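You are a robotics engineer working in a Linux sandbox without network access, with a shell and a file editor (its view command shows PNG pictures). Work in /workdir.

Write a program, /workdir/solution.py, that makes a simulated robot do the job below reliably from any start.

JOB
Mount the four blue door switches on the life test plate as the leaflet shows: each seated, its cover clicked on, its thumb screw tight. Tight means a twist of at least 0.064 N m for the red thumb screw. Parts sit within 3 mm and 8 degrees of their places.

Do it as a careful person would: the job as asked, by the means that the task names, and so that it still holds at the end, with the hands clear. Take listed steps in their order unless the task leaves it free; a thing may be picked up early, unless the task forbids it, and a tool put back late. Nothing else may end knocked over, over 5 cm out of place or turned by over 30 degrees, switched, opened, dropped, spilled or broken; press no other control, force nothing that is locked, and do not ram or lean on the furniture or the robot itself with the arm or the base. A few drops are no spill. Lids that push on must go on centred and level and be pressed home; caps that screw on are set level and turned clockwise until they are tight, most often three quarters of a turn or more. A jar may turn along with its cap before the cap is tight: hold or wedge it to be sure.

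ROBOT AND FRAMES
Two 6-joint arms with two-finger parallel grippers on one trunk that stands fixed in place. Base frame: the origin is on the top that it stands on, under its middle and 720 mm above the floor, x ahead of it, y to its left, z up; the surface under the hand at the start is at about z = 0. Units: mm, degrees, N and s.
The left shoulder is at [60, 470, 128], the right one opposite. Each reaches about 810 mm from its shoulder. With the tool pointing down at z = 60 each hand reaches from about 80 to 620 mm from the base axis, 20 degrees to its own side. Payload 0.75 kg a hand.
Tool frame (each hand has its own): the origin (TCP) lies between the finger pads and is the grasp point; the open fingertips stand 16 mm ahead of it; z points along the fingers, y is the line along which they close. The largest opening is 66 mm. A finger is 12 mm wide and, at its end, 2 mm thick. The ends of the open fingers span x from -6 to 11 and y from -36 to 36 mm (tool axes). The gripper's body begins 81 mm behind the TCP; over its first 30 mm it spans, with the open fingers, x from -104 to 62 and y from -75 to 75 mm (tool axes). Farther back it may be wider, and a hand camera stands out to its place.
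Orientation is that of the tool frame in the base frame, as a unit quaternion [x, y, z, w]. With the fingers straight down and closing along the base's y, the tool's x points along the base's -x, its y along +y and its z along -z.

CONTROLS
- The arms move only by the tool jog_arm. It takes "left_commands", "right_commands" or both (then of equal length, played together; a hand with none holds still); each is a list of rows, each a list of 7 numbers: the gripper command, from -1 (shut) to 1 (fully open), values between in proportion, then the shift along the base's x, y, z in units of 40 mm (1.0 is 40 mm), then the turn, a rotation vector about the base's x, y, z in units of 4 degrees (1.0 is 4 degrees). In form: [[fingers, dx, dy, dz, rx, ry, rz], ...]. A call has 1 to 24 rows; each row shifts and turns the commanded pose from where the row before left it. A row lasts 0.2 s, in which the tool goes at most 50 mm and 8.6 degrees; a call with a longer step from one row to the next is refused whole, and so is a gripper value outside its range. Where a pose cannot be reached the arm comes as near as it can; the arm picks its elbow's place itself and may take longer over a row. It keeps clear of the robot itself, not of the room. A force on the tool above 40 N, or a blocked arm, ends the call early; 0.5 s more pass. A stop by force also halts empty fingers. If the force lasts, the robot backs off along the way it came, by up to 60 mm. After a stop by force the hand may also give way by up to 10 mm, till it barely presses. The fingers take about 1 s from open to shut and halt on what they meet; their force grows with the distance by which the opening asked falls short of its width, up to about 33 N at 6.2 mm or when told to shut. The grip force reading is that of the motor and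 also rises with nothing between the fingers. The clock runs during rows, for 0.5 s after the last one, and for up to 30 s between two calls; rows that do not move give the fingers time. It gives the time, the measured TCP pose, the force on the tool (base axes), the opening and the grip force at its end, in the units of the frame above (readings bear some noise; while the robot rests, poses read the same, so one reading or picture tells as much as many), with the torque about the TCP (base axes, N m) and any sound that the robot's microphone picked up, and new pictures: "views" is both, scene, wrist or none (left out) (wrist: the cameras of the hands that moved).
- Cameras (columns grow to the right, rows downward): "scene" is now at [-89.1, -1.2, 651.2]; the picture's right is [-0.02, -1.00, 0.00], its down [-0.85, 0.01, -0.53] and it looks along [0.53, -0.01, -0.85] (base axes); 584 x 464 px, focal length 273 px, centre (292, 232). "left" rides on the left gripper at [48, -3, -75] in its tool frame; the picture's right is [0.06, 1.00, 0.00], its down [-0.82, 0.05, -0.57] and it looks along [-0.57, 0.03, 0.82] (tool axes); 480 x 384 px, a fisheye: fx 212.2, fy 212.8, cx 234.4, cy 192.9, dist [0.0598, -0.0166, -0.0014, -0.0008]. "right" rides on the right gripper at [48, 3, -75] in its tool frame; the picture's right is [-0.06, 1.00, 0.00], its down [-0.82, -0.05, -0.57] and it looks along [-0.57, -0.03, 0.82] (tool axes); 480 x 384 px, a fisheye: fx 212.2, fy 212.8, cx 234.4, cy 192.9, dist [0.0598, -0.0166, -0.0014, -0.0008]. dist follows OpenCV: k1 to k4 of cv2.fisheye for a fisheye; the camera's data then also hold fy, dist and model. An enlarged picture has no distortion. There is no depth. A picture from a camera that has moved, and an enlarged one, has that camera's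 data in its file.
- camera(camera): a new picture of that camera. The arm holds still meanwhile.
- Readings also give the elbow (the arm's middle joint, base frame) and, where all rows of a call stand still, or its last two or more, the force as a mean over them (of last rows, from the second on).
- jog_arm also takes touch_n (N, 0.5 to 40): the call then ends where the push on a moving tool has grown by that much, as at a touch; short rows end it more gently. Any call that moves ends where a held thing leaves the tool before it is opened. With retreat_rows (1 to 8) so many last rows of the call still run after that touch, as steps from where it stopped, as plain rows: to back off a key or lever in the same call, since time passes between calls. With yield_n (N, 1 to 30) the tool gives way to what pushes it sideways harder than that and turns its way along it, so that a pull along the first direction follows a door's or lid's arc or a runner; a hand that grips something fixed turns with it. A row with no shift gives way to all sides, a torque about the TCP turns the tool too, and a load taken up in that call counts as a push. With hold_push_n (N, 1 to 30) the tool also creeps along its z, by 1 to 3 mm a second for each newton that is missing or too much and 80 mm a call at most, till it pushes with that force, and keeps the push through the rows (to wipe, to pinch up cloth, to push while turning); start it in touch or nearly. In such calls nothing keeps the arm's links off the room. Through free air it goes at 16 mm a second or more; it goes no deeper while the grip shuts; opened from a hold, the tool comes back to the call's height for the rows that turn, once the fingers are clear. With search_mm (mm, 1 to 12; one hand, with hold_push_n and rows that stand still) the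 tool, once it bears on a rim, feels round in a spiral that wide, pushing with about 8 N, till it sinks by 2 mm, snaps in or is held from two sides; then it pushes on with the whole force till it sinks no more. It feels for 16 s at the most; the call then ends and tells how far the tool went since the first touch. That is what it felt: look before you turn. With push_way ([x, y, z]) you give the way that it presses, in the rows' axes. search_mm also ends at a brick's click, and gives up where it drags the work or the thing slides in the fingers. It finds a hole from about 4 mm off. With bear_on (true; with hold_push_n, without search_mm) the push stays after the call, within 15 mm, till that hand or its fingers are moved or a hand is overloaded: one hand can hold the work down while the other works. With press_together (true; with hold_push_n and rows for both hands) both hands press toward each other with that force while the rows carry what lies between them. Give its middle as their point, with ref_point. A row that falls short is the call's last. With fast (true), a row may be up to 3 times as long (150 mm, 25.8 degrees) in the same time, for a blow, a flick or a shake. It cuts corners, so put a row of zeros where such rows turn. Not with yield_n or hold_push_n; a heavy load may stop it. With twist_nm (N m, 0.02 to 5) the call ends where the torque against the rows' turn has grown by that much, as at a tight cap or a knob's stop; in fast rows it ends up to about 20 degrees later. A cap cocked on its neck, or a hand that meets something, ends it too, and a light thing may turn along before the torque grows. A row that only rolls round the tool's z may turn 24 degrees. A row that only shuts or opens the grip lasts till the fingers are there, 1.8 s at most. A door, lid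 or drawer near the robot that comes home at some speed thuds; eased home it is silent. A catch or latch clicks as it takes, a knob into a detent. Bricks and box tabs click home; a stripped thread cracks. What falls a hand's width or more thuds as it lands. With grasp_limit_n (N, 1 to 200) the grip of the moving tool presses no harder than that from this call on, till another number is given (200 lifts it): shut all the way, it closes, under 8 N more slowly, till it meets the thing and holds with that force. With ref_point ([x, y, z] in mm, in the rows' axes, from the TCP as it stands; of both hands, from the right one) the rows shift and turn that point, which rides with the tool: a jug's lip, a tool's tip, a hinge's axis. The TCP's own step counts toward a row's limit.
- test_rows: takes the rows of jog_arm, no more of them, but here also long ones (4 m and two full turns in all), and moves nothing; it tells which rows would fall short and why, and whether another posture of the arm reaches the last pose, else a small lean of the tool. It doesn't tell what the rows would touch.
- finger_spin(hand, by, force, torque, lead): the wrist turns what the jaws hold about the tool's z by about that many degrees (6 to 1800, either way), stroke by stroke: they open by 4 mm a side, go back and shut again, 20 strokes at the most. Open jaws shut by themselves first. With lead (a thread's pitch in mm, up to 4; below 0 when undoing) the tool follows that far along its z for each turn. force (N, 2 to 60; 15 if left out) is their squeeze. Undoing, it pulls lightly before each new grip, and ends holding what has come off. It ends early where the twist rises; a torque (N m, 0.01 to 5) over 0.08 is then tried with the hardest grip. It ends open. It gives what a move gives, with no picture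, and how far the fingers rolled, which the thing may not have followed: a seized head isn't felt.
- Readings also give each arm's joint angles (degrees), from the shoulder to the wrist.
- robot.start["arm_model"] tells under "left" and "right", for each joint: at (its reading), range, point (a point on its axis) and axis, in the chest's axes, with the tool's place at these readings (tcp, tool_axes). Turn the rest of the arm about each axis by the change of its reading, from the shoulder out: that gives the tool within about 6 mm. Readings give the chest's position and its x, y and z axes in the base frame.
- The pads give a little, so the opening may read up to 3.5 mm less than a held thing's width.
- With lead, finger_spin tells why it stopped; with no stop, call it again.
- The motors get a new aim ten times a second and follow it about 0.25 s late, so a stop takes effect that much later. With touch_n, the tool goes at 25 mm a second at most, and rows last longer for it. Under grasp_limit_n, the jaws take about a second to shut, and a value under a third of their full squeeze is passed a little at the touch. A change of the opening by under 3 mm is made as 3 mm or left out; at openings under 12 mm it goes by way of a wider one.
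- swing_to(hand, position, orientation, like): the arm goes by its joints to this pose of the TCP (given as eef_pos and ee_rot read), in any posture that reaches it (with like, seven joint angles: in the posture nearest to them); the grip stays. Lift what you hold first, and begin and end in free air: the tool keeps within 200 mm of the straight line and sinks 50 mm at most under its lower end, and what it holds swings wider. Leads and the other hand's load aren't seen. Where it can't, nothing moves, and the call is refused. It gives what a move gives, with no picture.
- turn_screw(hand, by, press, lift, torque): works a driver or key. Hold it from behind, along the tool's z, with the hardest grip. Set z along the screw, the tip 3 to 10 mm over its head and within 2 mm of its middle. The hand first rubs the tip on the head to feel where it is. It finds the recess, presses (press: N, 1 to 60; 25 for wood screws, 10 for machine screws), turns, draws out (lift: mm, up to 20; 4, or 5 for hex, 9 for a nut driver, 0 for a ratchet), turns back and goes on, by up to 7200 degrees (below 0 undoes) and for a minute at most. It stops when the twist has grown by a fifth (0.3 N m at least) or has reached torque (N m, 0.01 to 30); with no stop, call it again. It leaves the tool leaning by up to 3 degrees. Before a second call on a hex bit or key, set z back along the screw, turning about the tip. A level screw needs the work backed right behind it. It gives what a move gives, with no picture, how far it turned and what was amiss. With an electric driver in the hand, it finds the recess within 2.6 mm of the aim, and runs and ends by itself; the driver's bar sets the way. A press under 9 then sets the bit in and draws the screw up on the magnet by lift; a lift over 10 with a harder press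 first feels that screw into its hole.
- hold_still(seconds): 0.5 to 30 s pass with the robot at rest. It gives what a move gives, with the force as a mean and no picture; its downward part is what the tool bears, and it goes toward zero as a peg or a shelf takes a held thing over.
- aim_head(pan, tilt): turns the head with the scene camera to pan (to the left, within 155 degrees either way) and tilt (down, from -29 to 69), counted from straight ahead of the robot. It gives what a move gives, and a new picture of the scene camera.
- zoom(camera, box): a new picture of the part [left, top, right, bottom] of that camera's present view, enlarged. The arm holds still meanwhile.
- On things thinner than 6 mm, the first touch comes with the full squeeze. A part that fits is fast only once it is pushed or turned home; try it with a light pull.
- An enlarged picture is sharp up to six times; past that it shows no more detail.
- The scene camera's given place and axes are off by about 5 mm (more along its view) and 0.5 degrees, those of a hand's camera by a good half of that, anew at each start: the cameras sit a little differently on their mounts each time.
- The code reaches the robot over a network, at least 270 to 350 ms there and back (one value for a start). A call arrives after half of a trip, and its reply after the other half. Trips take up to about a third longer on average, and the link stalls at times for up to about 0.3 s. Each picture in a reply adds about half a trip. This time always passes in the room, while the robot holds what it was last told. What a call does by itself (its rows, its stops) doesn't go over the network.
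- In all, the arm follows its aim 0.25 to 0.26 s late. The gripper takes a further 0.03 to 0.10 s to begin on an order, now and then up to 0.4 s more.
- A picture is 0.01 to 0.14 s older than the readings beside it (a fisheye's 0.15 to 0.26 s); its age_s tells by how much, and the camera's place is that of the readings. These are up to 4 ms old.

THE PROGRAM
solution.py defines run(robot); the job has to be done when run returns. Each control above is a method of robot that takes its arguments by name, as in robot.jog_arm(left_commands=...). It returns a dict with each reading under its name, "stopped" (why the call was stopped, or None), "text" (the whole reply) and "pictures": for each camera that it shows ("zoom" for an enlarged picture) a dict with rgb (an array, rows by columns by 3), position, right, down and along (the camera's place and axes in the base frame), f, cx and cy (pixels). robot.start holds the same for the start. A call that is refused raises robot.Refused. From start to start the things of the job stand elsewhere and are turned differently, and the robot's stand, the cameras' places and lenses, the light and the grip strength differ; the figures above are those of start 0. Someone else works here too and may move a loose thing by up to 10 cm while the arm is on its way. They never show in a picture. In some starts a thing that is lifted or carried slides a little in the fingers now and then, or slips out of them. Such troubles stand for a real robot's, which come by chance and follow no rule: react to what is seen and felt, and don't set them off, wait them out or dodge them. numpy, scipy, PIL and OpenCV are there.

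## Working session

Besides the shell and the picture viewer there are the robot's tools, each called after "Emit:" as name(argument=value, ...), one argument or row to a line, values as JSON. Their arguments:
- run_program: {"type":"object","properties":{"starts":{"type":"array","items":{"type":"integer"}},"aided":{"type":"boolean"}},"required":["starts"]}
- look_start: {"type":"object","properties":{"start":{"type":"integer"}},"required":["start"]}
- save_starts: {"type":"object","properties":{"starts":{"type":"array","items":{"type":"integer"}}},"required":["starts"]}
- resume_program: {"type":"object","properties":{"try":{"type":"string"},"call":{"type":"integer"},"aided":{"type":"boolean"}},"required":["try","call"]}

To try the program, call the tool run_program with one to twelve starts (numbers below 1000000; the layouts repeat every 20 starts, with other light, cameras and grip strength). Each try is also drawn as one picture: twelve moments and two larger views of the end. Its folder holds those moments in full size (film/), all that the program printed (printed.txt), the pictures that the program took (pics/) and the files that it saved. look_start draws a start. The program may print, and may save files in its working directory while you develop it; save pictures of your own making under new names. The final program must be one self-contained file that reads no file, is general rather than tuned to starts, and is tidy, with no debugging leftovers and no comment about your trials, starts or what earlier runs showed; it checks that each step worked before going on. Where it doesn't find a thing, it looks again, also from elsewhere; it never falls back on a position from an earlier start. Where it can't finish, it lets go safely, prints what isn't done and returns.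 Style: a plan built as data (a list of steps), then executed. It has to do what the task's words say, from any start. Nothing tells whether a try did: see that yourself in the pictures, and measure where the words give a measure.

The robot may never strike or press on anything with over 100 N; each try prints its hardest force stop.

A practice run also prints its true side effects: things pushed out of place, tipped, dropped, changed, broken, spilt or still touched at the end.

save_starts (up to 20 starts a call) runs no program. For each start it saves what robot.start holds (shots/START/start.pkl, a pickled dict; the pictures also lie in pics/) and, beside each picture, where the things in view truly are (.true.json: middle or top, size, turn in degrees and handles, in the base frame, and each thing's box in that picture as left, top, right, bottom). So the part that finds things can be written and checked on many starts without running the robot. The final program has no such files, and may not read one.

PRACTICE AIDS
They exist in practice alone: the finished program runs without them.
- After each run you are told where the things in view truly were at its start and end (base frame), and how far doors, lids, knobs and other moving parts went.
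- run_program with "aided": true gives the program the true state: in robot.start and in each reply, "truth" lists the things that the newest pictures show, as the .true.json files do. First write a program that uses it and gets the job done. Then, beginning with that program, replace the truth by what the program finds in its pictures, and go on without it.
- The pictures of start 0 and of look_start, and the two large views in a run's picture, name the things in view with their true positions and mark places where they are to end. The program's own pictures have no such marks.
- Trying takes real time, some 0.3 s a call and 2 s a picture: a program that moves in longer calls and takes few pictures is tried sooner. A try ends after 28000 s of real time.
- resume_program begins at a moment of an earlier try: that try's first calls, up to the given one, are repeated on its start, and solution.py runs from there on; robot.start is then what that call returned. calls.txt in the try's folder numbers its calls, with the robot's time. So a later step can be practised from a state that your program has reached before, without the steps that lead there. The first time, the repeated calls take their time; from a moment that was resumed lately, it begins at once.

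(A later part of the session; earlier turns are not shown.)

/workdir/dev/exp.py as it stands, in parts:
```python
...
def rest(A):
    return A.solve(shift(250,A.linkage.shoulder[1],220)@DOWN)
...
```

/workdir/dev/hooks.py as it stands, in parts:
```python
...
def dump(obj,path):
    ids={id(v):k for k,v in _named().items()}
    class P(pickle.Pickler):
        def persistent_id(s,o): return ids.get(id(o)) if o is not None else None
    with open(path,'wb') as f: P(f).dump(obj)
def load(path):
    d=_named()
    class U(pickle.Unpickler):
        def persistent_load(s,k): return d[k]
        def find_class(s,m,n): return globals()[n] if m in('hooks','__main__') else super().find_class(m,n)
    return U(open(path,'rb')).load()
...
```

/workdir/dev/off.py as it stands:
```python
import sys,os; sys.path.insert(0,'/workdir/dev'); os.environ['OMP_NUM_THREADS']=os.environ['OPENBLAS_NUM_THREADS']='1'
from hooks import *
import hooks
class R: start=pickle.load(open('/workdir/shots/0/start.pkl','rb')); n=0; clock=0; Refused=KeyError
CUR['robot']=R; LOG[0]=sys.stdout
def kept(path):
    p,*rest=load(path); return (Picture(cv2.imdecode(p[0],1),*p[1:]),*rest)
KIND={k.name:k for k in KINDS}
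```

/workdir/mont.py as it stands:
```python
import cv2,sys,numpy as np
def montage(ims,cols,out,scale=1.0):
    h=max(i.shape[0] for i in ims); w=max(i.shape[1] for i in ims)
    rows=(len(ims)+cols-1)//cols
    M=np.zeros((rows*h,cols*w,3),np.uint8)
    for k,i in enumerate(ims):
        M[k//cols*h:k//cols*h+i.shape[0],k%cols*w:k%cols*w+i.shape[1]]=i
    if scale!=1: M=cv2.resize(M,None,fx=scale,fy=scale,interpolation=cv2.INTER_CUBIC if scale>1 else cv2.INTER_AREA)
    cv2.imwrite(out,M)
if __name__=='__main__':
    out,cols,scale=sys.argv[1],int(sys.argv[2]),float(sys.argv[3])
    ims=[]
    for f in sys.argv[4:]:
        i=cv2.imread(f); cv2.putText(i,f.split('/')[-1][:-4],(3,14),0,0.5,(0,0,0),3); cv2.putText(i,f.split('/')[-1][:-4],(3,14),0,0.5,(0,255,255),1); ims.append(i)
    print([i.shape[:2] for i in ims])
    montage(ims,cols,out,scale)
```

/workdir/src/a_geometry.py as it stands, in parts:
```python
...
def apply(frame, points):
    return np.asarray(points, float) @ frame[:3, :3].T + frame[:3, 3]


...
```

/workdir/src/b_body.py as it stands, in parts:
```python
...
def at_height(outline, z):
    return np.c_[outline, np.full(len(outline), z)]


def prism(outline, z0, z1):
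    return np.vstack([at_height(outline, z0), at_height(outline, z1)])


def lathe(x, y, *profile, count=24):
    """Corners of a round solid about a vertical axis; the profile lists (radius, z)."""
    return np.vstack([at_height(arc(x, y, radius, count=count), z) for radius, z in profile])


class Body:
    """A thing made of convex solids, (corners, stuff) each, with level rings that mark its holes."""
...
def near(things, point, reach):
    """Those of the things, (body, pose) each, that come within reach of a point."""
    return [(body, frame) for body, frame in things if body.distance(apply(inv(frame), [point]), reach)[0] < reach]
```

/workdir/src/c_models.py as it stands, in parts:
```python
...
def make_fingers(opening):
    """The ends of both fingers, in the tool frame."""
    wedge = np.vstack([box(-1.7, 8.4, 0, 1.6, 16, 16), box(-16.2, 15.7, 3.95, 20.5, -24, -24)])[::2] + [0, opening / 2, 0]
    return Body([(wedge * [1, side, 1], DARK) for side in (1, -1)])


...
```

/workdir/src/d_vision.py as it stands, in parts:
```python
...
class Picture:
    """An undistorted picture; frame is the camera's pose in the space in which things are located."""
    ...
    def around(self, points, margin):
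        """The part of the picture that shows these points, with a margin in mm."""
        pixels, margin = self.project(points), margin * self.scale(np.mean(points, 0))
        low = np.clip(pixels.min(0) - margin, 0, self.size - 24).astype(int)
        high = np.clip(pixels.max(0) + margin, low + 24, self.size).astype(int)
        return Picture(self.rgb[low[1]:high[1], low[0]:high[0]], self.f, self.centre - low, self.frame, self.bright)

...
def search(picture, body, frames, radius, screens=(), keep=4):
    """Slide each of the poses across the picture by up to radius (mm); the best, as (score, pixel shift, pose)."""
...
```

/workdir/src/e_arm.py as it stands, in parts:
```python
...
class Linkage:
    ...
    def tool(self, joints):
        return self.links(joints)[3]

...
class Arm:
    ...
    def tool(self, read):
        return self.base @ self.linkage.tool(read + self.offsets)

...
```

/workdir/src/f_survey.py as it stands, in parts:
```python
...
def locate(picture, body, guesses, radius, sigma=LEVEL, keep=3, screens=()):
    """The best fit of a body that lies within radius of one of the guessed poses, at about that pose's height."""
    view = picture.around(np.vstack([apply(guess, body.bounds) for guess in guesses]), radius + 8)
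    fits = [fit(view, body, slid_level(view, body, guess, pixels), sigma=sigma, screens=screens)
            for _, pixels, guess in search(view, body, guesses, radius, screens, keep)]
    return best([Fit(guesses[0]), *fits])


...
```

```bash
cd /workdir && grep -l "left the tool" runs/*/dev.txt runs/*/printed.txt runs/*/calls.txt 2>/dev/null; sed -n 295,330p runs/033_start23/dev.txt | cut -c1-240; echo; sed -n 283,310p runs/033_start24/dev.txt | cut -c1-240; grep -h "in hand" runs/033*/dev.txt | awk '{print}' | python3 -c "
import sys,re
for l in sys.stdin:
    m=re.search(r'change \[(.*?)\] \[(.*?)\]',l); a=[float(x) for x in m.group(1).split()]; b=[float(x) for x in m.group(2).split()]
    if max(map(abs,a))>3 or max(map(abs,b))>7: print(l.strip()[:200])
" | head -30
```

```text
runs/033_start23/dev.txt
runs/033_start24/dev.txt
runs/026_start0/printed.txt
runs/027_start0/printed.txt
 278  547.4   choose 1 r co(514,-210) p0 o32 t24 q[28 28 95  4 33 -9]->S(210,-50) t24 c7.2 0.9s
 279  550.9       glide z43.6 err [ 0.7 -0.6  1.3] F [-2.3 -1.4  0.0] open 33.5
 280  552.8       glide z29.0 err [ 0.9 -0.6  1.8] F [-1.9 -0.6  0.7] open 33.5
 281  554.4       glide z20.9 err [-0.3  2.6  1.7] F [-2.5 -0.7  1.9] open 33.5
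 282  555.7       glide z18.1 err [0.2 2.0 3.1] F [-3.1 -0.5  1.7] open 33.5
 283  556.9       glide z18.1 err [-0.8  2.0  1.7] F [-2.0  0.5  1.7] open 33.5
 284  558.1       glide z18.1 err [-1.2  1.6  1.3] F [-1.3  0.0  0.7] open 33.5
 285  559.3       glide z18.1 err [-0.8  1.3  0.6] F [-0.4  2.0  2.6] open 33.2
 286  560.6       opening 0 -> 21.7 moved [ 0.5 -1.2 -0.1] F [0.7 0.2 2.2] grip 33.2
 287  562.6       glide z54.1 err [-0.1 -0.7  0.9] F [ 0.0  0.3 -2.1] open 21.7
 288  562.6   in hand open 21.7 q 0.76 0.76 change [-0.3 -0.2  0.6] [-0.2  0.5  0.2] centre [ 2.2 -0.2 14.9]
 289  569.3     said jog_arm ['heard: thud', 'stopped in row 19 (right hand): the held thing left the tool; the commanded pose is now the measured one']
 289  569.3     travel right 3 to [207.7 -51.0  47.1] err [-2.2 -1.3 -0.3] 6.7s
 289  569.3 TROUBLE click on the cover at FL : the part slipped out of the right hand
 289  569.3 recover
 290  570.4       anchor left moved [1.2 0.5 0.5] [ 0.0 -0.0  0.3] F [-0.8  0.6 -1.1] [0.5 0.1 0.9]
 291  571.4       anchor right moved [ 0.2 -0.4 -0.2] [-0.1 -0.2 -0.0] F [-0.7 -2.2  0.8] [ 0.0  0.6 -0.2]
 292  572.6       opening 12.0 -> 12.1 moved [ 0.2 -0.0  0.1] F [-0.1  0.2 -0.6] grip 0.0
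 293  574.9       glide z87.7 err [-0.6 -0.1 -1.8] F [ 0.7  2.7 -0.6] open 12.1
 295  580.7       anchor right moved [ 0.4 -1.0  0.1] [-0.0 -0.1 -0.1] F [-0.9 -0.2  0.1] [-0.6  0.7 -0.5]
 295  580.7     travel right 2 to [ 248.5 -466.6  220.1] err [-1.4  0.2 -0.1] 5.8s
 295  580.7 ===== 11 click on the cover at FL cpu 133
 302  580.7 survey 4.1s missing [0, 0, 0] sc(445,-69,7|89) sc(430,-149,6|89) sc(441,192,7|90) sc(175,94,9|89) co(205,-51,10|1) fixtures 9
 302  580.7   choose 1 l co(205,-51) p0 o39 t1 q[ 73  45  61   1  76 132]->M(312,130) t0 c0.3 0.2s
 305  601.3       anchor left moved [-0.2  0.2 -1.0] [ 0.2 -0.0 -0.1] F [-0.7  1.2  0.8] [-0.1  0.6  0.2]
 305  601.3     travel left 3 to [208.7 -48.0  63.1] err [-1.2 -1.6  0.0] 20.6s
 306  601.3   inspect co(205,-50,10|0) q 0.83 0.83 0.70 moved [-0.1  0.4  0.5] [-0.4 -1.2 -0.1] low 0.9
 306  601.3   choose 1 l co(205,-50) p0 o39 t4 q[ 72  42  67   4  69 130]->M(312,130) t4 c-2.5 0.2s
 307  604.3       glide z46.3 err [-0.6  0.3  0.3] F [ 1.8 -4.4  0.5] open 39.4
 308  606.2       glide z30.4 err [-0.2  0.3  0.8] F [-0.7  1.2  0.5] open 39.4
 309  607.6       glide z21.4 err [0.2 0.2 1.7] F [0.0 0.8 0.9] open 39.4
 310  608.9       glide z18.4 err [ 0.6 -0.1  0.3] F [-0.1 -0.3  1.4] open 39.4
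 311  610.3       opening 0 -> 21.7 moved [-0.8  0.8 -1.9] F [1.1 1.4 3.5] grip 33.0
 312  612.4       glide z54.4 err [ 0.2 -0.0  1.1] F [ 1.1  0.5 -2.3] open 21.4
 313  612.4   in hand open 21.4 q 0.71 0.80 change [ 0.7 -0.0 -2.8] [-1.1  0.8  0.1] centre [ 3.2 -0.0  9.5]
 316  624.6       anchor left moved [-0.0  0.2 -1.0] [0.1 0.1 0.0] F [-1.4  1.1 -0.4] [-1.8  2.2  0.3]

 271  569.5       glide z21.0 err [0.2 0.1 0.3] F [0.9 0.6 1.5] open 38.8
 272  570.9       glide z18.1 err [ 0.8 -0.0  0.2] F [0.0 0.5 2.0] open 38.8
 273  572.3       opening 0 -> 21.7 moved [-0.9 -0.7 -1.1] F [0.6 0.6 4.4] grip 33.3
 274  574.5       glide z54.1 err [ 1.0 -0.9  0.1] F [ 0.6 -0.7 -2.2] open 21.7
 275  574.5   in hand open 21.7 q 0.86 0.86 change [-0.2 -0.2 -0.6] [-0.8 -0.5  0.5] centre [ 2.3 -0.2 12.9]
 276  577.2     said jog_arm ['stopped in row 4 (right hand): the held thing left the tool; the commanded pose is now the measured one']
 276  577.2     travel right 1 to [ 175.6 -126.4   52.2] err [-34.0 -11.7   7.4] 2.7s
 276  577.2 TROUBLE click on the cover at FR : the part slipped out of the right hand
 276  577.2 recover
 277  578.3       anchor left moved [-0.8  1.2 -0.8] [0.1 0.2 0.5] F [ 0.9 -0.4 -0.1] [-1.8 -0.2 -1.1]
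 278  579.4       anchor right moved [ 0.4  0.1 -0.3] [0.0 0.0 0.2] F [-1.0 -3.4  0.8] [0.1 0.8 0.3]
 279  580.8       opening 12.0 -> 12.1 moved [ 0.1 -0.5  0.2] F [ 0.5  0.3 -0.6] grip 0.1
 280  583.1       glide z95.8 err [ 0.6 -0.6  0.5] F [ 0.4 -0.2 -2.0] open 12.1
 282  588.9       anchor right moved [ 0.8 -0.4 -0.4] [ 0.0  0.1 -0.1] F [-0.4  0.5 -1.1] [-1.3  0.5 -1.3]
 282  588.9     travel right 2 to [ 247.3 -463.6  216.8] err [-1.9 -0.8 -1.7] 5.8s
 282  588.9 ===== 10 click on the cover at FR cpu 108
 289  588.9 survey 4.7s missing [0, 0, 0] sc(351,32,9|87) sc(2,217,8|89) sc(259,317,7|90) sc(263,7,9|81) co(136,-148,8|1) co(73,-21,8|1) fixtures 9
 289  588.9   choose 2 r co(136,-148) p0 o39 t14 q[ 74  17 111   4  64  14]->S(210,-125) t14 c5.8 1.2s
 291  606.7       anchor right moved [ 0.0  0.9 -0.7] [ 0.1  0.1 -0.0] F [-0.8 -2.4  0.4] [-0.6 -3.1  0.9]
 291  606.7     travel right 1 to [ 148.4 -130.3   61.0] err [-1.3  0.5  0.6] 17.8s
 292  606.7   inspect co(136,-147,9|0) q 0.88 0.88 0.88 moved [-0.0  0.3  1.3] [-1.3 -0.8 -0.0] low 0.7
 292  606.7   choose 1 r co(136,-147) p0 o39 t14 q[ 74  18 110   3  65  15]->S(210,-125) t15 c3.4 1.0s
 293  610.4       glide z45.2 err [ 0.3 -0.7 -0.4] F [ 0.1 -0.1  0.7] open 39.1
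 294  612.4       glide z29.7 err [0.2 0.3 0.4] F [1.4 1.0 1.8] open 39.1
 295  613.9       glide z21.0 err [ 0.6 -0.6  0.5] F [-0.3  0.0  0.7] open 39.1
 296  615.2       glide z18.1 err [ 0.8 -0.6  0.1] F [-0.4 -1.3  0.4] open 39.1
 297  616.7       opening 0 -> 21.4 moved [-0.3  1.1 -0.5] F [-0.7 -0.5  0.4] grip 33.0
 298  618.9       glide z54.1 err [ 0.4 -1.0  0.3] F [-0.5 -0.8 -0.8] open 21.4
112  246.9   in hand open 16.4 q 0.40 0.56 0.57 0.56 0.56 0.55 0.46 0.30 change [-0.2 -0.0  4.0] [ 1.9 -0.3 -0.1] centre [ 2.3 -0.0 12.3]
403  788.1   in hand open 16.4 q 0.25 0.51 0.47 0.51 0.51 0.32 0.51 0.32 change [-0.8  0.1 -0.0] [-1.3 13.2  0.3] centre [1.7 0.2 6.5]
2543 5123.7   in hand open 17.8 q 0.25 0.42 0.36 0.35 0.23 0.71 change [-3.3 -0.0  5.8] [-0.1 -9.7 -0.0] centre [-1.3  0.1 16.3]
134  296.3   in hand open 16.4 q 0.33 0.34 0.28 0.31 0.41 0.34 0.57 0.29 change [0.1 0.1 1.6] [-3.9 28.2  0.5] centre [2.6 0.1 9.9]
993 1944.5   in hand open 17.9 q 0.25 0.36 0.22 0.34 0.27 0.36 0.44 0.34 change [-2.4  0.1  0.3] [ 0.1 32.1 -0.0] centre [-1.6  0.4 16.9]
1028 2019.0   in hand open 18.4 q 0.43 0.69 change [-1.0  0.1  0.9] [ 0.5  8.2 -0.3] centre [ 1.6  0.7 12.7]
1133 2228.1   in hand open 17.9 q 0.47 0.62 change [-0.9  0.0 -0.1] [-0.2  7.1  0.1] centre [ 1.5  0.7 12.1]
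1803 3538.1   in hand open 17.9 q 0.39 0.58 change [-1.0  0.2 -0.2] [-0.1  7.8 -0.0] centre [ 1.8  0.8 11.9]
1822 3574.0   in hand open 17.9 q 0.40 0.73 change [-1.8  0.4  4.1] [ 0.2 -1.9 -0.1] centre [ 0.7  0.4 15.1]
2061 4031.9   in hand open 17.9 q 0.48 0.64 change [0.4 0.2 3.3] [ 0.5 -0.7 -0.1] centre [ 3.6  0.7 15.5]
86  216.0   in hand open 15.0 q 0.45 0.53 0.53 0.53 0.53 0.45 0.38 0.42 change [ 1.3 -0.4 -3.1] [-1.0  2.0 -0.2] centre [ 3.8 -0.2  4.9]
129  281.1   in hand open 14.7 q 0.49 0.50 0.48 0.52 0.59 0.49 0.42 0.28 change [ 1.8  0.4 -3.2] [2.7 5.6 0.3] centre [4.3 0.4 5.1]
620 1313.6   in hand open 18.3 q 0.17 0.39 0.69 change [-4.1 -0.5  4.8] [11.8  3.6 -1.2] centre [-1.6 -0.5 18.9]
701 1428.1   in hand open 18.0 q 0.49 0.60 change [-3.2  0.1  6.3] [ 0.1  3.3 -0.2] centre [-0.7  0.1 17.3]
```

```bash
cd /workdir && python3 - <<'E'
import re,glob,numpy as np
np.set_printoptions(precision=2,suppress=True,linewidth=200)
for f in sorted(glob.glob('runs/033_*/dev.txt')):
    step='';out={}
    for l in open(f):
        if '=====' in l: step=l.split('=====')[1].split()[1:]; key=step[0]; 
        if ' check q' in l:
            m=re.search(r'check q([\d.]+) \[(.*?)\] (.*)',l); v=[float(x) for x in m.group(2).split()]
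            a=np.linalg.norm([float(x) for x in m.group(3).strip('[] \n').split()])
            out.setdefault(key,[]).append('%.2f/%.1f/%.1f/%.0f'%(float(m.group(1)),np.hypot(*v[:2]),v[2],a))
    print(f)
    for k,v in out.items(): print('   ',k,' '.join(v[:8]))
E
grep -h "sight q" runs/033_*/dev.txt | awk '{print substr($4,2)}' | sort -n | awk '{a[NR]=$1} END{print a[1],a[int(NR*.02)],a[int(NR*.1)],a[int(NR*.5)],a[NR]}'
```

```text
runs/033_start22/dev.txt
    seat 0.58/0.3/0.1/1 0.43/0.1/0.7/1 0.47/0.9/0.7/1 0.44/0.6/1.4/1
    click 0.82/0.1/0.5/1 0.82/0.3/0.1/1 0.76/0.8/-0.0/2 0.80/0.9/0.6/2
    put 0.82/0.9/-0.1/0 0.70/1.2/-1.0/0 0.73/0.6/-1.0/1
    tighten 0.62/1.1/-0.8/1 0.55/1.3/-3.7/1 0.55/0.9/-2.3/1 0.45/0.6/-5.7/1 0.58/0.8/-2.0/1 0.41/0.9/-6.0/2
runs/033_start23/dev.txt
    seat 0.76/0.6/-0.1/0 0.77/0.6/0.5/0 0.71/0.3/0.3/0 0.76/0.4/0.5/1
    click 0.82/0.8/1.2/2 0.79/0.4/0.6/0 0.83/0.2/0.7/2 0.85/0.6/1.2/0
    put 0.86/1.5/-0.5/0 0.75/1.0/-1.2/0 0.74/0.3/-0.5/1 0.87/1.5/-0.6/0
    tighten 0.59/0.9/-0.4/1 0.60/0.4/-3.6/0 0.63/0.6/-1.4/1 0.55/0.4/-4.5/0 0.64/0.5/-1.3/1 0.53/0.8/-4.2/1 0.62/0.9/-0.8/1 0.54/0.9/-4.2/1
runs/033_start24/dev.txt
    seat 0.70/0.4/0.2/1 0.62/0.4/0.8/0 0.67/0.4/0.7/1 0.68/0.4/0.4/1
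    click 0.84/0.9/1.0/2 0.83/0.8/2.6/1 0.84/0.4/-0.0/2 0.87/0.5/0.3/0
    put 0.80/0.4/0.2/0 0.71/0.8/-1.5/0 0.79/1.3/-0.5/0 0.82/1.0/0.3/0
    tighten 0.58/0.9/-2.1/1 0.50/1.0/-5.1/2 0.51/0.4/-2.0/1 0.51/0.7/-5.6/0 0.60/0.6/-2.2/1 0.49/0.5/-5.6/1 0.59/1.0/-2.1/1 0.49/0.6/-4.9/0
runs/033_start25/dev.txt
    seat 0.65/0.1/0.0/0 0.62/0.6/-0.2/1 0.63/0.3/-0.2/1 0.62/0.8/-0.1/1
    click 0.78/0.6/-0.4/1 0.81/1.0/1.2/3 0.80/1.2/2.0/3 0.67/0.8/0.0/1
    put 0.77/1.6/-0.5/0
    tighten 0.55/1.4/-1.6/1 0.52/1.7/-5.7/1
runs/033_start26/dev.txt
    seat 0.64/0.2/-0.0/1 0.69/0.6/-0.3/1 0.60/0.5/0.4/1 0.66/0.3/-0.4/1
    click 0.84/0.5/0.7/1 0.80/0.4/0.3/0 0.82/0.4/1.2/1 0.82/0.4/0.9/1
    put 0.85/1.6/-0.5/0 0.86/1.2/-0.6/0 0.74/1.3/-1.3/0 0.86/1.5/-0.7/0
    tighten 0.56/1.1/-1.3/1 0.48/1.1/-4.0/1 0.61/0.6/-1.9/1 0.51/0.5/-5.1/1 0.57/0.2/-1.5/1 0.42/0.3/-5.2/1 0.61/0.9/-1.3/1 0.54/0.9/-4.6/1
runs/033_start28/dev.txt
    seat 0.69/0.6/0.3/0 0.76/0.4/0.1/1 0.72/0.4/-0.0/1 0.80/0.6/-0.3/0
    click 0.83/0.4/0.9/1 0.81/0.3/0.8/1 0.81/0.7/0.1/2 0.81/0.7/0.1/2
    put 0.88/1.0/-0.3/0 0.74/0.8/-1.0/0 0.77/1.2/-0.2/0 0.86/1.3/-0.1/0
    tighten 0.60/0.9/-0.8/1 0.54/0.7/-3.8/1 0.55/0.5/-1.9/1 0.37/0.1/-5.4/1 0.57/0.1/-1.6/2 0.38/0.5/-4.7/1 0.58/0.9/-1.3/1 0.39/0.7/-4.4/1
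runs/033_start29/dev.txt
    seat 0.69/0.4/-0.7/1 0.69/0.6/-0.4/0 0.74/0.5/0.2/1 0.58/0.1/0.5/1
    click 0.76/0.4/0.2/1 0.83/0.4/0.1/1 0.78/0.4/0.4/2 0.77/0.5/0.5/0
    put 0.82/0.9/-0.2/0 0.72/1.0/-0.8/0 0.71/0.5/-0.9/1 0.76/1.3/-0.1/0
    tighten 0.57/0.9/-1.7/1 0.39/1.1/-5.1/2 0.59/0.8/-1.9/1 0.49/0.9/-5.3/0 0.60/0.6/-1.7/1 0.51/0.1/-5.4/1 0.57/0.8/-1.6/1 0.45/1.0/-5.2/1
runs/033_start30/dev.txt
    seat 0.68/0.4/0.5/1 0.74/0.5/0.5/1 0.77/0.5/0.5/1 0.76/0.3/-0.0/1
    click 0.82/0.4/0.3/1 0.82/0.4/0.3/2 0.85/1.6/-0.1/0 0.86/0.3/0.3/0
    put 0.70/0.6/-1.7/1
    tighten 0.59/0.9/-2.0/1 0.39/1.5/-5.7/1
0.38 0.41 0.44 0.55 0.90
```

```bash
cd /workdir && grep -n "===== 13" -A48 runs/033_start29/dev.txt | cut -c1-200 | grep -v "anchor\|glide" | head -60
```

```text
371: 350  714.9 ===== 13 tighten the screw at RR cpu 139
373- 352  723.1     travel left 2 to [248.8 466.9 219.6] err [-1.3 -0.1 -2.0] 8.2s
375- 355  732.6     travel right 1 to [323.2 -30.7 107.0] err [-2.0  2.0  1.5] 9.5s
376- 356  732.6   sight q0.74 [-0.3 -0.1 -0.2 -0.1  0.3  0.1] q [  58   33   64    2   82 -160]
377- 356  732.6   check q0.57 [-0.7 -0.6 -1.7] 1.1
381- 360  739.7       opening 0 -> 18.3 moved [ 0.0 -0.0  0.1] F [-0.5  1.1  0.3] grip 33.2
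382- 361  743.6     roll -160 -> 159 moved [ 1.0  0.0 -0.5] M 0.08 F [ 0.5  2.6 -0.2] open 18.0
383- 362  744.9       opening 30 -> 30.1 moved [-0.0  0.0 -0.0] F [0.8 2.4 0.3] grip 0.0
384- 363  748.8     roll 160 -> -159 moved [-0.8 -1.1  0.1] M -0.02 F [ 0.6 -1.0 -1.2] open 30.1
389- 368  755.0       opening 0 -> 18.0 moved [ 0.3  0.8 -0.0] F [ 0.3  0.8 -0.3] grip 33.0
390- 369  758.9     roll -160 -> 159 moved [ 0.3 -0.2 -0.5] M 0.04 F [ 1.0  2.2 -0.7] open 18.0
391- 370  760.1       opening 30 -> 29.9 moved [-0.2 -0.4  0.1] F [-0.8 -0.4 -0.1] grip 0.0
392- 371  764.0     roll 160 -> -159 moved [-0.2  0.4  0.2] M 0.0 F [1.1 1.9 0.1] open 29.9
399- 378  773.2       opening 0 -> 18.3 moved [-0.5  0.3  0.1] F [0.7 0.9 0.2] grip 32.9
400- 379  777.1     roll -160 -> 160 moved [ 0.5 -0.3 -0.6] M 0.02 F [0.0 1.1 0.6] open 18.3
401- 380  778.4       opening 30 -> 30.4 moved [-0.0  0.1 -0.0] F [-1.1  0.1 -0.1] grip 0.1
402- 381  782.3     roll 160 -> -159 moved [-0.6 -0.4  0.6] M 0.01 F [-0.3 -0.8 -0.6] open 30.4
405- 384  786.0       opening 0 -> 18.0 moved [-0.4  0.3  0.1] F [ 1.1  0.9 -0.4] grip 32.8
406- 386  797.0     roll -160 -> 160 moved [ 0.9 -0.4 -0.4] M 0.02 F [2.2 2.1 0.7] open 18.0
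407- 387  798.3       opening 30 -> 30.1 moved [-0.3 -0.5  0.1] F [ 0.3  0.5 -0.5] grip 0.1
408- 388  802.5     roll 160 -> -160 moved [0.2 0.2 0.8] M -0.01 F [ 0.7  0.8 -0.4] open 30.1
412- 392  807.4       opening 0 -> 18.0 moved [-0.6  0.3  0.2] F [ 0.1  1.3 -0.1] grip 33.5
413- 393  814.6     said jog_arm ['stopped in row 24 (right hand): the torque grew by the amount asked; the commanded pose is now the measured one']
415- 394  815.7     roll -160 -> -2 moved [ 1.3  1.2 -0.0] M -0.06 F [-1.2  1.3  0.4] open 18.0
416- 395  817.0       opening 30 -> 29.9 moved [ 0.0 -0.0  0.1] F [ 0.6  0.0 -0.5] grip 0.0
417- 396  819.4     roll -2 -> -159 moved [-0.1  0.7 -0.0] M 0.0 F [2.4 3.1 0.6] open 29.9
```

```bash
cd /workdir && grep -h "  inspect" runs/033_*/dev.txt | awk '{print $NF}' | sort -n | awk '{a[NR]=$1} END{print NR,a[1],a[int(NR*.02)],a[int(NR*.1)],a[int(NR*.5)],a[int(NR*.9)],a[int(NR*.98)],a[NR]}'; sed -n 140,175p runs/033_start30/dev.txt | grep -v "glide\|anchor" | cut -c1-200; python3 mont.py /tmp/m.png 4 0.8 runs/033_start30/o0155_hand.jpg runs/033_start22/o0112_hand.jpg runs/033_start22/o0102_inspect.jpg runs/033_start22/o0115_sight.jpg; ls runs/033_start26/o01[5-9]* runs/033_start24/o04[7-9]* runs/033_start24/o050*
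```

```text
249 -3.7 -3.1 -1.1 -0.4 0.5 1.9 2.7
 144  326.3     travel left 2 to [243.9 465.0 216.8] err [-1.5  0.6 -2.0] 8.5s
 146  333.3     travel right 1 to [148.4  64.3  73.8] err [-3.9  1.5  1.9] 7.0s
 147  333.3   inspect sw(132,76,13|28) q 0.49 0.49 0.48 0.36 0.29 0.23 0.12 0.24 0.26 0.12 0.39 0.11 0.44 moved [-1.9  2.1  0.5] [ 0.4 -1.1 -1.1] low -0.2
 147  333.3   choose 1 r sw(132,76) p0 o34 t26 q[ 72  40  72  27  62 -84]->S(185,50) t26 c1.7 1.3s
 153  348.0       opening 0 -> 16.3 moved [-0.1  0.1  0.3] F [ 0.1 -0.8  2.3] grip 32.7
 155  350.1   in hand open 16.3 q 0.34 0.36 0.34 0.40 0.40 0.35 0.40 0.24 change [0.0 0.0 0.0] [ 0.0  0.0 -0.0] centre [ 2.5 -0.0  8.3]
 155  350.1 TROUBLE seat the switch at FL : the switch does not show in the fingers
 155  350.1 recover
 160  359.8     travel right 1 to [185.2  43.6  57.4] err [ 0.2 -1.2 -1.3] 3.8s
 164  365.6       opening 28.3 -> 28.3 moved [-0.3  0.3  0.2] F [ 0.8 -0.3 -0.1] grip 0.1
 167  374.6     travel right 2 to [ 235.3 -472.1  218.4] err [ 0.2 -1.0 -0.9] 6.7s
 167  374.6 ===== 7 seat the switch at FL cpu 97
 174  374.6 survey 6.5s missing [0, 0, 0] sw(186,48,12|28) sc(206,-14,8|89) sc(371,-110,9|94) sc(440,228,7|89) sc(218,173,8|88) co(301,-60,9|1) co(299,-144,8|1) co(160,-105,10|1) co(490,-170,8|0) fixt
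 174  374.6   choose 1 l sw(186,48) p0 o34 t23 q[ 70  15 115  14  27 144]->M(304,176) t4 c3.1 0.5s
 176  392.5     travel left 1 to [185.7  68.7  69.8] err [-0.4 -0.3  0.7] 17.9s
 177  392.5   inspect sw(185,48,13|29) q 0.64 0.64 0.64 0.35 0.49 0.41 0.61 moved [-0.1 -0.3  0.9] [-0.3  0.0  1.1] low 0.1
 177  392.5   choose 1 l sw(185,48) p0 o34 t24 q[ 70  15 115  13  26 146]->M(304,176) t4 c0.1 0.3s
[(480, 480), (480, 480), (480, 480), (480, 480)]
runs/033_start24/o0475_check.jpg
runs/033_start24/o0475_sight.jpg
runs/033_start24/o0478_inspect.jpg
runs/033_start24/o0498_survey.jpg
runs/033_start24/o0501_inspect.jpg
runs/033_start26/o0153_inspect.jpg
runs/033_start26/o0173_survey.jpg
runs/033_start26/o0176_inspect.jpg
runs/033_start26/o0195_survey.jpg
runs/033_start26/o0199_inspect.jpg
```

View /tmp/m.png

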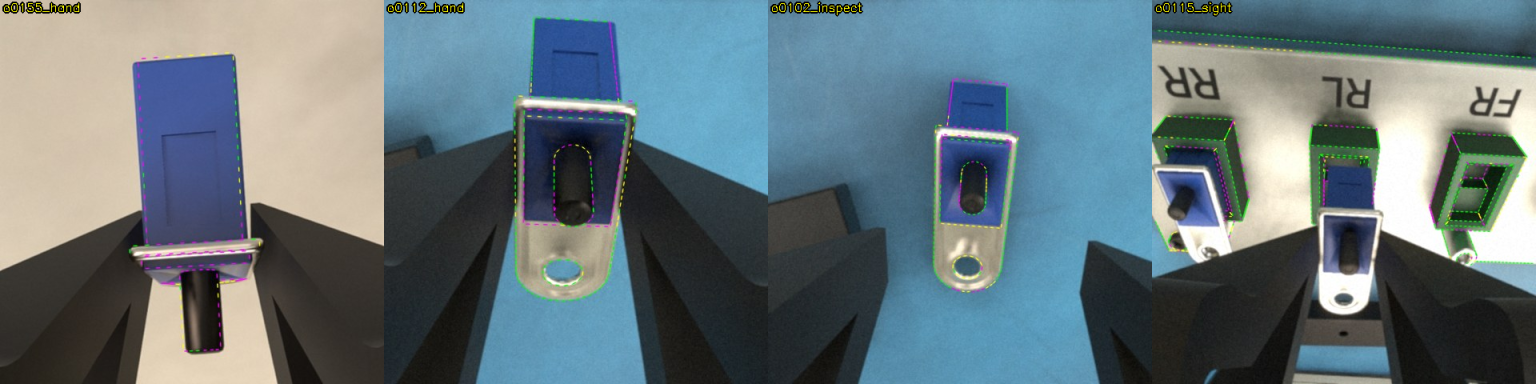

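```bash
cd /workdir/dev && cat > fit5.py <<'E'
from off import *
import glob
data=[]
for f in sorted(glob.glob('/workdir/runs/03[03]_*/k*_hand.pkl'))+sorted(glob.glob('/workdir/runs/03[03]_*/k*_inspect.pkl')):
    try: pic,tool,opening,kind,x,*rest=kept(f)
    except Exception as e: print(f,e); continue
    if kind!='switch': continue
    scr=[(make_fingers(opening),tool)]
    if 'hand' in f: fr=fit(pic,SWITCH.body,tool@inv(x),3,(4,4,4,5,5,5),scr)
    else:
        scr+=near(rest[0],x[:3,3],60); fr=locate(pic,SWITCH.body,[x],14,LYING,1,scr)
    if fr.quality>0.38:
        pic=pic.around(apply(fr.frame,SWITCH.body.bounds),6)
        data.append((f,pic.rgb,pic.f,pic.centre,pic.frame,pic.bright,fr.frame,fr.quality,opening,tool))
print(len(data),np.mean([d[7] for d in data]))
pickle.dump(data,open('/tmp/sw.pkl','wb'))
E
python3 fit5.py
cat > /tmp/v.py <<'E'
import pickle,cv2,numpy as np
d=pickle.load(open('/tmp/sw.pkl','rb'))
d=[x for x in d if min(x[1].shape[:2])>150]
d=d[::max(1,len(d)//18)][:18]
ims=[]
for x in d:
    im=x[1][...,::-1]; s=330/max(im.shape[:2]); im=cv2.resize(im,None,fx=s,fy=s,interpolation=cv2.INTER_CUBIC); o=np.zeros((330,280,3),np.uint8); o[:im.shape[0],:min(280,im.shape[1])]=im[:330,:280]; ims.append(o)
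cv2.imwrite('/tmp/m.png',np.vstack([np.hstack(ims[i:i+6]) for i in range(0,18,6)]))
E
python3 /tmp/v.py
```

```text
121 0.6064882342917878
```

View /tmp/m.png

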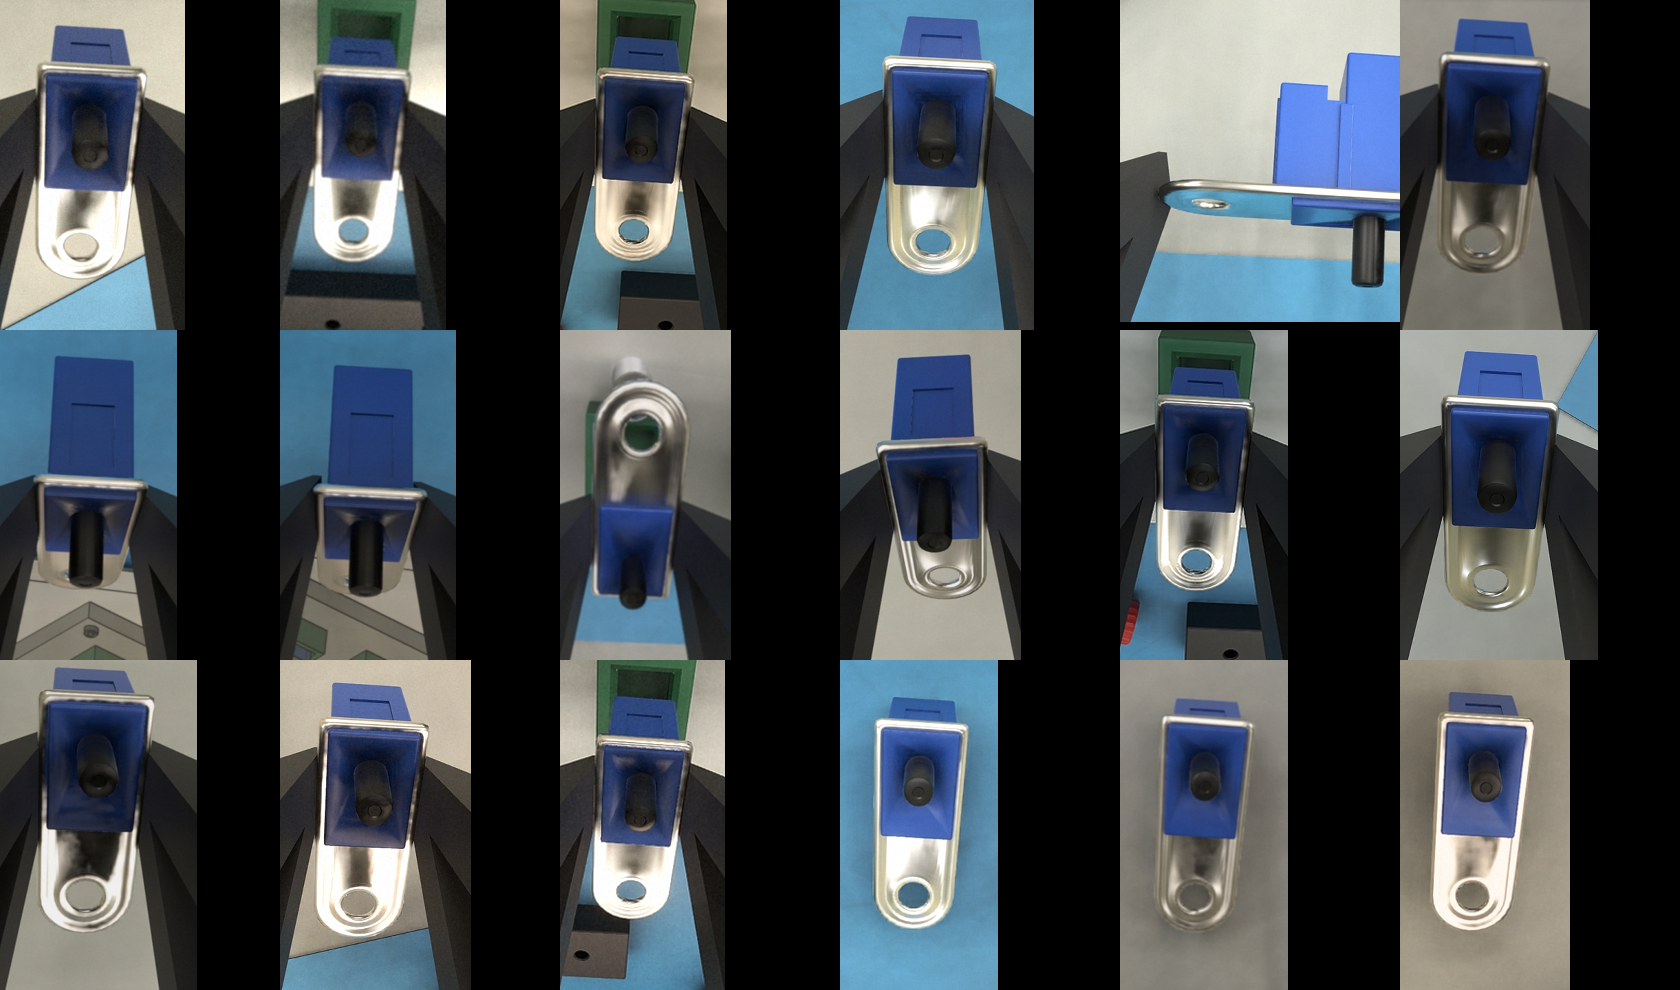

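```bash
cd /workdir/dev && cat > fit6.py <<'E'
from off import *
d=pickle.load(open('/tmp/sw.pkl','rb'))[::2]
pics=[(Picture(*x[1:6]),x[6],[(make_fingers(x[8]),x[9])]) for x in d]
P=dict(x0=-7,x1=5.35,w=6.35,z0=0,x3=16.4,z3=6.8,t0=-8.45,tx=27.3,tz0=25.1,tz1=26.4,b0=-7.25,b1=13.7,bw=7.15,bz=28,pr=2.7,pz=39.3,hr=3.75,tw=8.5)
def mk(p):
    g=type('o',(),p)
    tab = np.vstack([[[g.t0, -g.tw], [g.t0, g.tw]], arc(g.tx, 0, g.tw, -90, 180, 11)])
    return Body([(box(g.x0, g.x1, -g.w, g.w, g.z0, g.tz0), BLUE),
                 (box(g.x1, 8.7, -g.w, g.w, 9.2, g.tz0), BLUE),
                 (box(8.7, g.x3, -g.w, g.w, g.z3, g.tz0), BLUE),
                 (prism(tab, g.tz0, g.tz1), MIRROR),
                 (box(g.b0, g.b1, -g.bw, g.bw, g.tz1, g.bz), BLUE),
                 (lathe(0, 0, (g.pr, g.bz), (g.pr, g.pz), count=16), DARK)],
                [at_height(arc(HOLE, 0, g.hr, count=14), g.tz1)])
def ev(p,upd=False):
    b=mk(p); fs=[hooks.fit.__closure__[1].cell_contents(pic,b,fr,1,(3,3,3,4,4,4),s) if 0 else fit(pic,b,fr,1,(3,3,3,4,4,4),s) for pic,fr,s in pics]; FITS.clear()
    if upd:
        for i,f in enumerate(fs): pics[i]=(pics[i][0],f.frame,pics[i][2])
    return np.mean([f.quality for f in fs])
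cur=ev(P,True); print(cur,flush=True)
for step in (0.3,0.2,0.15):
    for k in P:
        if k in('x1','z3','x3','tw'): continue
        for s in (step,-step):
            ok=False
            while (v:=ev({**P,k:P[k]+s}))>cur+0.001: cur=v; P[k]=round(P[k]+s,2); ok=True
            if ok: break
    cur=ev(P,True); print(step,cur,P,flush=True)
E
nohup python3 fit6.py > /tmp/fit6.txt 2>&1 &
cd /workdir; sed -n 146,200p runs/033_start26/dev.txt | grep -v "anchor" | cut -c1-200; python3 mont.py /tmp/m.png 4 0.8 runs/033_start26/o0153_inspect.jpg runs/033_start26/o0199_inspect.jpg runs/033_start24/o0478_inspect.jpg runs/033_start24/o0501_inspect.jpg;  sed -n 505,560p runs/033_start24/dev.txt | grep -v "anchor" | cut -c1-200
```

```text
 152  352.4     travel left 1 to [357.4  -3.1  73.8] err [-0.6 -1.0  1.4] 9.6s
 153  352.4   inspect sw(364,-10,12|19) q 0.68 0.68 0.50 moved [-1.0  0.1 -0.4] [ 0.9 -0.8  0.6] low -2.8
 153  352.4   choose 1 l sw(364,-10) p0 o34 t9 q[  60   44   61   -4   65 -165]->M(317,135) t10 c13.4 0.8s
 154  355.9       glide z56.5 err [-1.0 -0.1  2.1] F [-2.5  3.2 -0.6] open 34.5
 155  358.0       glide z40.8 err [ 1.3 -0.5  1.8] F [-0.1  0.4  0.8] open 34.5
 156  359.6       glide z31.9 err [ 2.1 -0.5  5.6] F [0.2 2.3 1.4] open 34.5
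 157  361.1       glide z29.0 err [ 2.3 -1.4  8.2] F [-1.9  4.1  7.2] open 34.2
 158  362.6       glide z29.0 err [ 2.4 -1.7  8.2] F [-0.1  1.6  4.7] open 34.2
 159  364.1       glide z29.0 err [ 2.4 -1.5  8.2] F [-0.1  1.2  7.1] open 34.5
 160  365.6       glide z29.0 err [ 2.5 -1.7  8.1] F [0.7 1.7 7.3] open 34.2
 160  365.6 TROUBLE seat the switch at FL : the fingers do not get round the switch
 160  365.6 recover
 162  369.0       glide z81.3 err [-0.7 -1.2  1.3] F [ 0.1  0.5 -1.5] open 34.5
 166  379.4     travel left 2 to [251.0 476.7 220.2] err [-1.6  1.1 -1.6] 9.4s
 166  379.4 ===== 7 seat the switch at FL cpu 93
 173  379.4 survey 7.1s missing [0, 0, 0] sw(365,-10,12|20) sc(441,312,7|90) sc(440,379,8|89) sc(205,94,8|89) sc(396,134,9|89) co(388,-202,9|1) co(402,-115,9|1) co(270,-116,9|0) co(135,-24,9|0) fixtur
 173  379.4   choose 1 l sw(365,-10) p0 o34 t10 q[59 44 60 -3 66 14]->M(317,135) t9 c21.7 0.6s
 175  399.0     travel left 1 to [362.6 -13.4  77.5] err [-1.7 -4.6  3.3] 19.6s
 176  399.0   inspect sw(364,-10,14|20) q 0.80 0.79 0.66 moved [-1.0 -0.2  1.3] [-0.6 -0.3 -0.2] low -1.1
 176  399.0   choose 1 l sw(364,-10) p0 o34 t15 q[60 40 68 -4 56 15]->M(317,135) t4 c18.5 0.6s
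 177  402.2       glide z58.3 err [ 0.4  1.0 -0.7] F [ 2.2 -3.6 -0.6] open 34.5
 178  404.3       glide z42.9 err [-0.1 -1.4  1.9] F [-1.9  3.3  0.1] open 34.5
 179  406.0       glide z34.3 err [ 1.0 -2.4  3.9] F [-2.4  3.8  0.1] open 34.5
 180  407.5       glide z31.4 err [ 1.7 -2.4  4.3] F [ 2.7 -1.7  4.8] open 34.5
 181  409.0       glide z31.4 err [ 2.2 -1.2  3.9] F [-0.9  2.2  1.0] open 34.5
 182  410.3       glide z31.4 err [ 2.3 -1.0  3.8] F [ 1.2 -0.3  4.1] open 34.5
 183  411.6       glide z31.4 err [ 2.5 -1.0  3.6] F [ 1.6 -1.5  3.2] open 34.5
 183  411.6 TROUBLE seat the switch at FL : the fingers do not get round the switch
 183  411.6 recover
 185  414.9       glide z78.5 err [-1.6 -0.1 -0.4] F [ 2.3 -3.4 -0.1] open 34.5
 188  422.6     travel left 2 to [252.9 477.1 221.2] err [ 0.3  1.5 -0.6] 6.6s
 188  422.6 ===== 7 seat the switch at FL cpu 104
 195  422.6 survey 6.2s missing [0, 0, 0] sw(364,-10,14|19) sc(441,312,7|90) sc(396,134,9|89) sc(440,380,7|89) sc(205,94,8|89) co(388,-202,9|1) co(402,-115,9|2) co(270,-116,9|0) co(135,-24,9|0) fixtur
 195  422.6   choose 1 l sw(364,-10) p0 o27 t19 q[  60   37   75   -6   48 -163]->M(317,135) t0 c21.7 0.6s
 198  446.9     travel left 1 to [352.6  -0.6  73.4] err [-1.7 -1.6  1.5] 24.3s
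 199  446.9   inspect sw(364,-10,12|20) q 0.78 0.78 0.53 moved [-0.4 -0.2 -1.3] [ 0.6 -0.9  0.4] low -2.7
 199  446.9   choose 1 l sw(364,-10) p0 o34 t10 q[  60   43   61   -4   65 -165]->M(317,135) t10 c18.5 0.6s
 200  450.2       glide z56.6 err [0.3 0.0 1.1] F [-2.5  3.3  0.2] open 34.5
 201  452.1       glide z40.8 err [-0.6  0.0  1.6] F [0.0 0.2 1.0] open 34.5
 202  453.8       glide z32.0 err [ 0.5 -2.0  5.2] F [-2.0  3.6  1.1] open 34.5
 203  455.3       glide z29.0 err [ 0.9 -2.9  6.3] F [ 0.8 -0.6  2.0] open 34.5
 204  456.8       glide z29.0 err [ 1.0 -2.6  5.7] F [ 1.2 -2.9  3.8] open 34.5
 205  458.4       glide z29.0 err [ 1.5 -2.5  5.4] F [0.8 0.2 3.7] open 34.5
 206  459.8       glide z29.0 err [ 1.5 -2.4  5.0] F [0.1 0.6 2.1] open 34.5
 206  459.8 TROUBLE seat the switch at FL : the fingers do not get round the switch
 206  459.8 recover
[(480, 480), (480, 480), (480, 480), (480, 480)]
 477  995.1     travel left 3 to [275.2  53.8  54.8] err [-0.3  0.7 -0.3] 9.2s
 478  995.1   inspect sc(264,7,9|89) q 0.58 0.56 0.58 0.31 0.57 moved [ 0.9 -0.2 -0.0] [-8.4  2.2 -3.5] low -0.5
 478  995.1   choose 1 l sc(264,7) p0 o37 t29 q[ 53  25 101  43  41 100]->M(223,26) t59 c16.6 1.5s
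 479  999.9       glide z42.0 err [ 0.4 -0.1  0.5] F [-0.5  2.7  0.3] open 37.2
 480 1001.8       glide z28.1 err [ 0.1 -0.0  0.6] F [-1.4  1.7  1.3] open 37.2
 481 1003.3       glide z20.3 err [2.5 1.3 2.2] F [-0.9  2.2  0.8] open 37.2
 482 1004.8       glide z17.7 err [3.5 0.5 4.2] F [-1.5  5.2  4.4] open 36.9
 483 1006.4       glide z17.7 err [ 3.7 -0.2  4.0] F [0.6 2.1 2.5] open 37.2
 484 1007.9       glide z17.7 err [ 3.6 -0.1  3.8] F [1.9 0.6 5.2] open 36.9
 485 1009.4       glide z17.7 err [ 3.5 -0.1  3.8] F [1.0 1.4 3.8] open 36.9
 485 1009.4 TROUBLE put in the screw at RL : the fingers do not get round the screw
 485 1009.4 recover
 487 1013.0       glide z60.3 err [-0.8 -0.3 -0.5] F [ 1.2 -1.9 -1.1] open 37.2
 491 1024.1     travel left 4 to [246.0 479.9 222.7] err [0.5 0.7 1.1] 10.1s
 491 1024.1 ===== 14 put in the screw at RL cpu 160
 498 1024.1 survey 3.2s missing [0, 0, 0] sc(3,217,7|89) sc(263,7,9|81) sc(260,318,6|90) fixtures 9
 498 1024.1   choose 3 l sc(263,7) p0 o30 t36 q[ 52  24 106  57  37  88]->M(223,26) t45 c21.0 3.1s
 500 1041.8     travel left 1 to [275.2  52.0  55.4] err [-0.8 -1.4  1.0] 17.7s
 501 1041.8   inspect sc(264,7,9|89) q 0.58 0.57 0.58 0.29 0.57 moved [ 0.9 -0.1  0.1] [-7.6  2.6 -3.0] low -0.5
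 501 1041.8   choose 1 l sc(264,7) p0 o37 t29 q[ 53  25 101  43  41 100]->M(223,26) t59 c21.6 1.9s
 502 1046.9       glide z42.0 err [0.6 0.4 1.3] F [-2.0  1.5  0.1] open 37.2
 503 1048.8       glide z28.1 err [0.2 0.7 1.2] F [-1.2  2.7  0.5] open 37.2
 504 1050.6       glide z20.3 err [ 2.4 -0.0  2.3] F [-0.3  3.4  1.5] open 37.2
 505 1052.2       glide z17.7 err [3.4 1.4 3.7] F [-2.2  2.6  3.2] open 36.9
 506 1053.7       glide z17.7 err [3.7 0.1 3.4] F [0.8 4.0 4.4] open 36.9
 507 1055.0       glide z17.7 err [ 3.8 -0.1  3.4] F [1.4 0.2 6.5] open 36.9
 508 1056.4       glide z17.7 err [ 3.8 -0.1  3.3] F [1.5 0.7 5.8] open 36.9
 508 1056.4 TROUBLE put in the screw at RL : the fingers do not get round the screw
 508 1056.4 recover
 510 1059.8       glide z60.5 err [-0.4 -0.1 -0.2] F [ 1.2 -1.9 -1.5] open 37.2
 514 1071.0     travel left 4 to [246.2 479.2 222.4] err [ 0.7 -0.0  0.8] 10.0s
 514 1071.0 ===== 14 put in the screw at RL cpu 172
 521 1071.0 survey 3.7s missing [0, 0, 0] sc(3,217,7|89) sc(260,318,6|90) sc(263,7,9|82) fixtures 9
 521 1071.0   choose 3 l sc(260,318) p0 o37 t5 q[ 32   2 132   7  50  16]->S(110,150) t4 c11.1 12.9s
 523 1096.5     travel left 1 to [277.4 312.4  61.2] err [-1.9 -0.4 -0.6] 25.5s
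 524 1096.5   inspect sc(257,316,8|90) q 0.55 0.55 0.65 0.63 0.62 moved [-2.7 -1.6  2.8] [-4.1  1.2  1.0] low -1.0
 524 1096.5   choose 1 l sc(257,316) p0 o30 t33 q[  36   19  113    3   81 -153]->M(223,26) t59 c20.8 0.6s
 526 1105.5     travel left 1 to [292.4 293.0  59.8] err [ 0.1 -0.3  0.4] 9.0s
 527 1105.5   inspect sc(257,317,9|90) q 0.69 0.44 0.67 moved [-0.6  0.3  0.1] [ 0.0  0.1 -0.4] low -0.9
 527 1105.5   choose 1 l sc(257,317) p0 o30 t33 q[  36   19  113    3   81 -154]->M(223,26) t59 c17.8 0.6s
 528 1108.7       glide z45.2 err [-0.5  0.4  0.7] F [ 0.8 -0.2  0.6] open 30.1
 529 1110.7       glide z31.8 err [-0.3 -0.2  0.0] F [-0.3 -0.8  1.0] open 30.1
 530 1112.2       glide z24.3 err [-0.9 -0.3  0.7] F [ 0.1 -0.7  0.5] open 30.1
 531 1113.4       glide z21.8 err [-0.0 -0.9  0.7] F [ 0.1 -1.4  0.6] open 30.1
 532 1114.7       opening 0 -> 18.0 moved [-0.4  0.2 -0.7] F [ 0.8 -1.4  2.7] grip 32.8
 533 1116.9       glide z57.8 err [ 0.2 -0.3  0.3] F [-0.1 -1.2 -2.0] open 18.0
```

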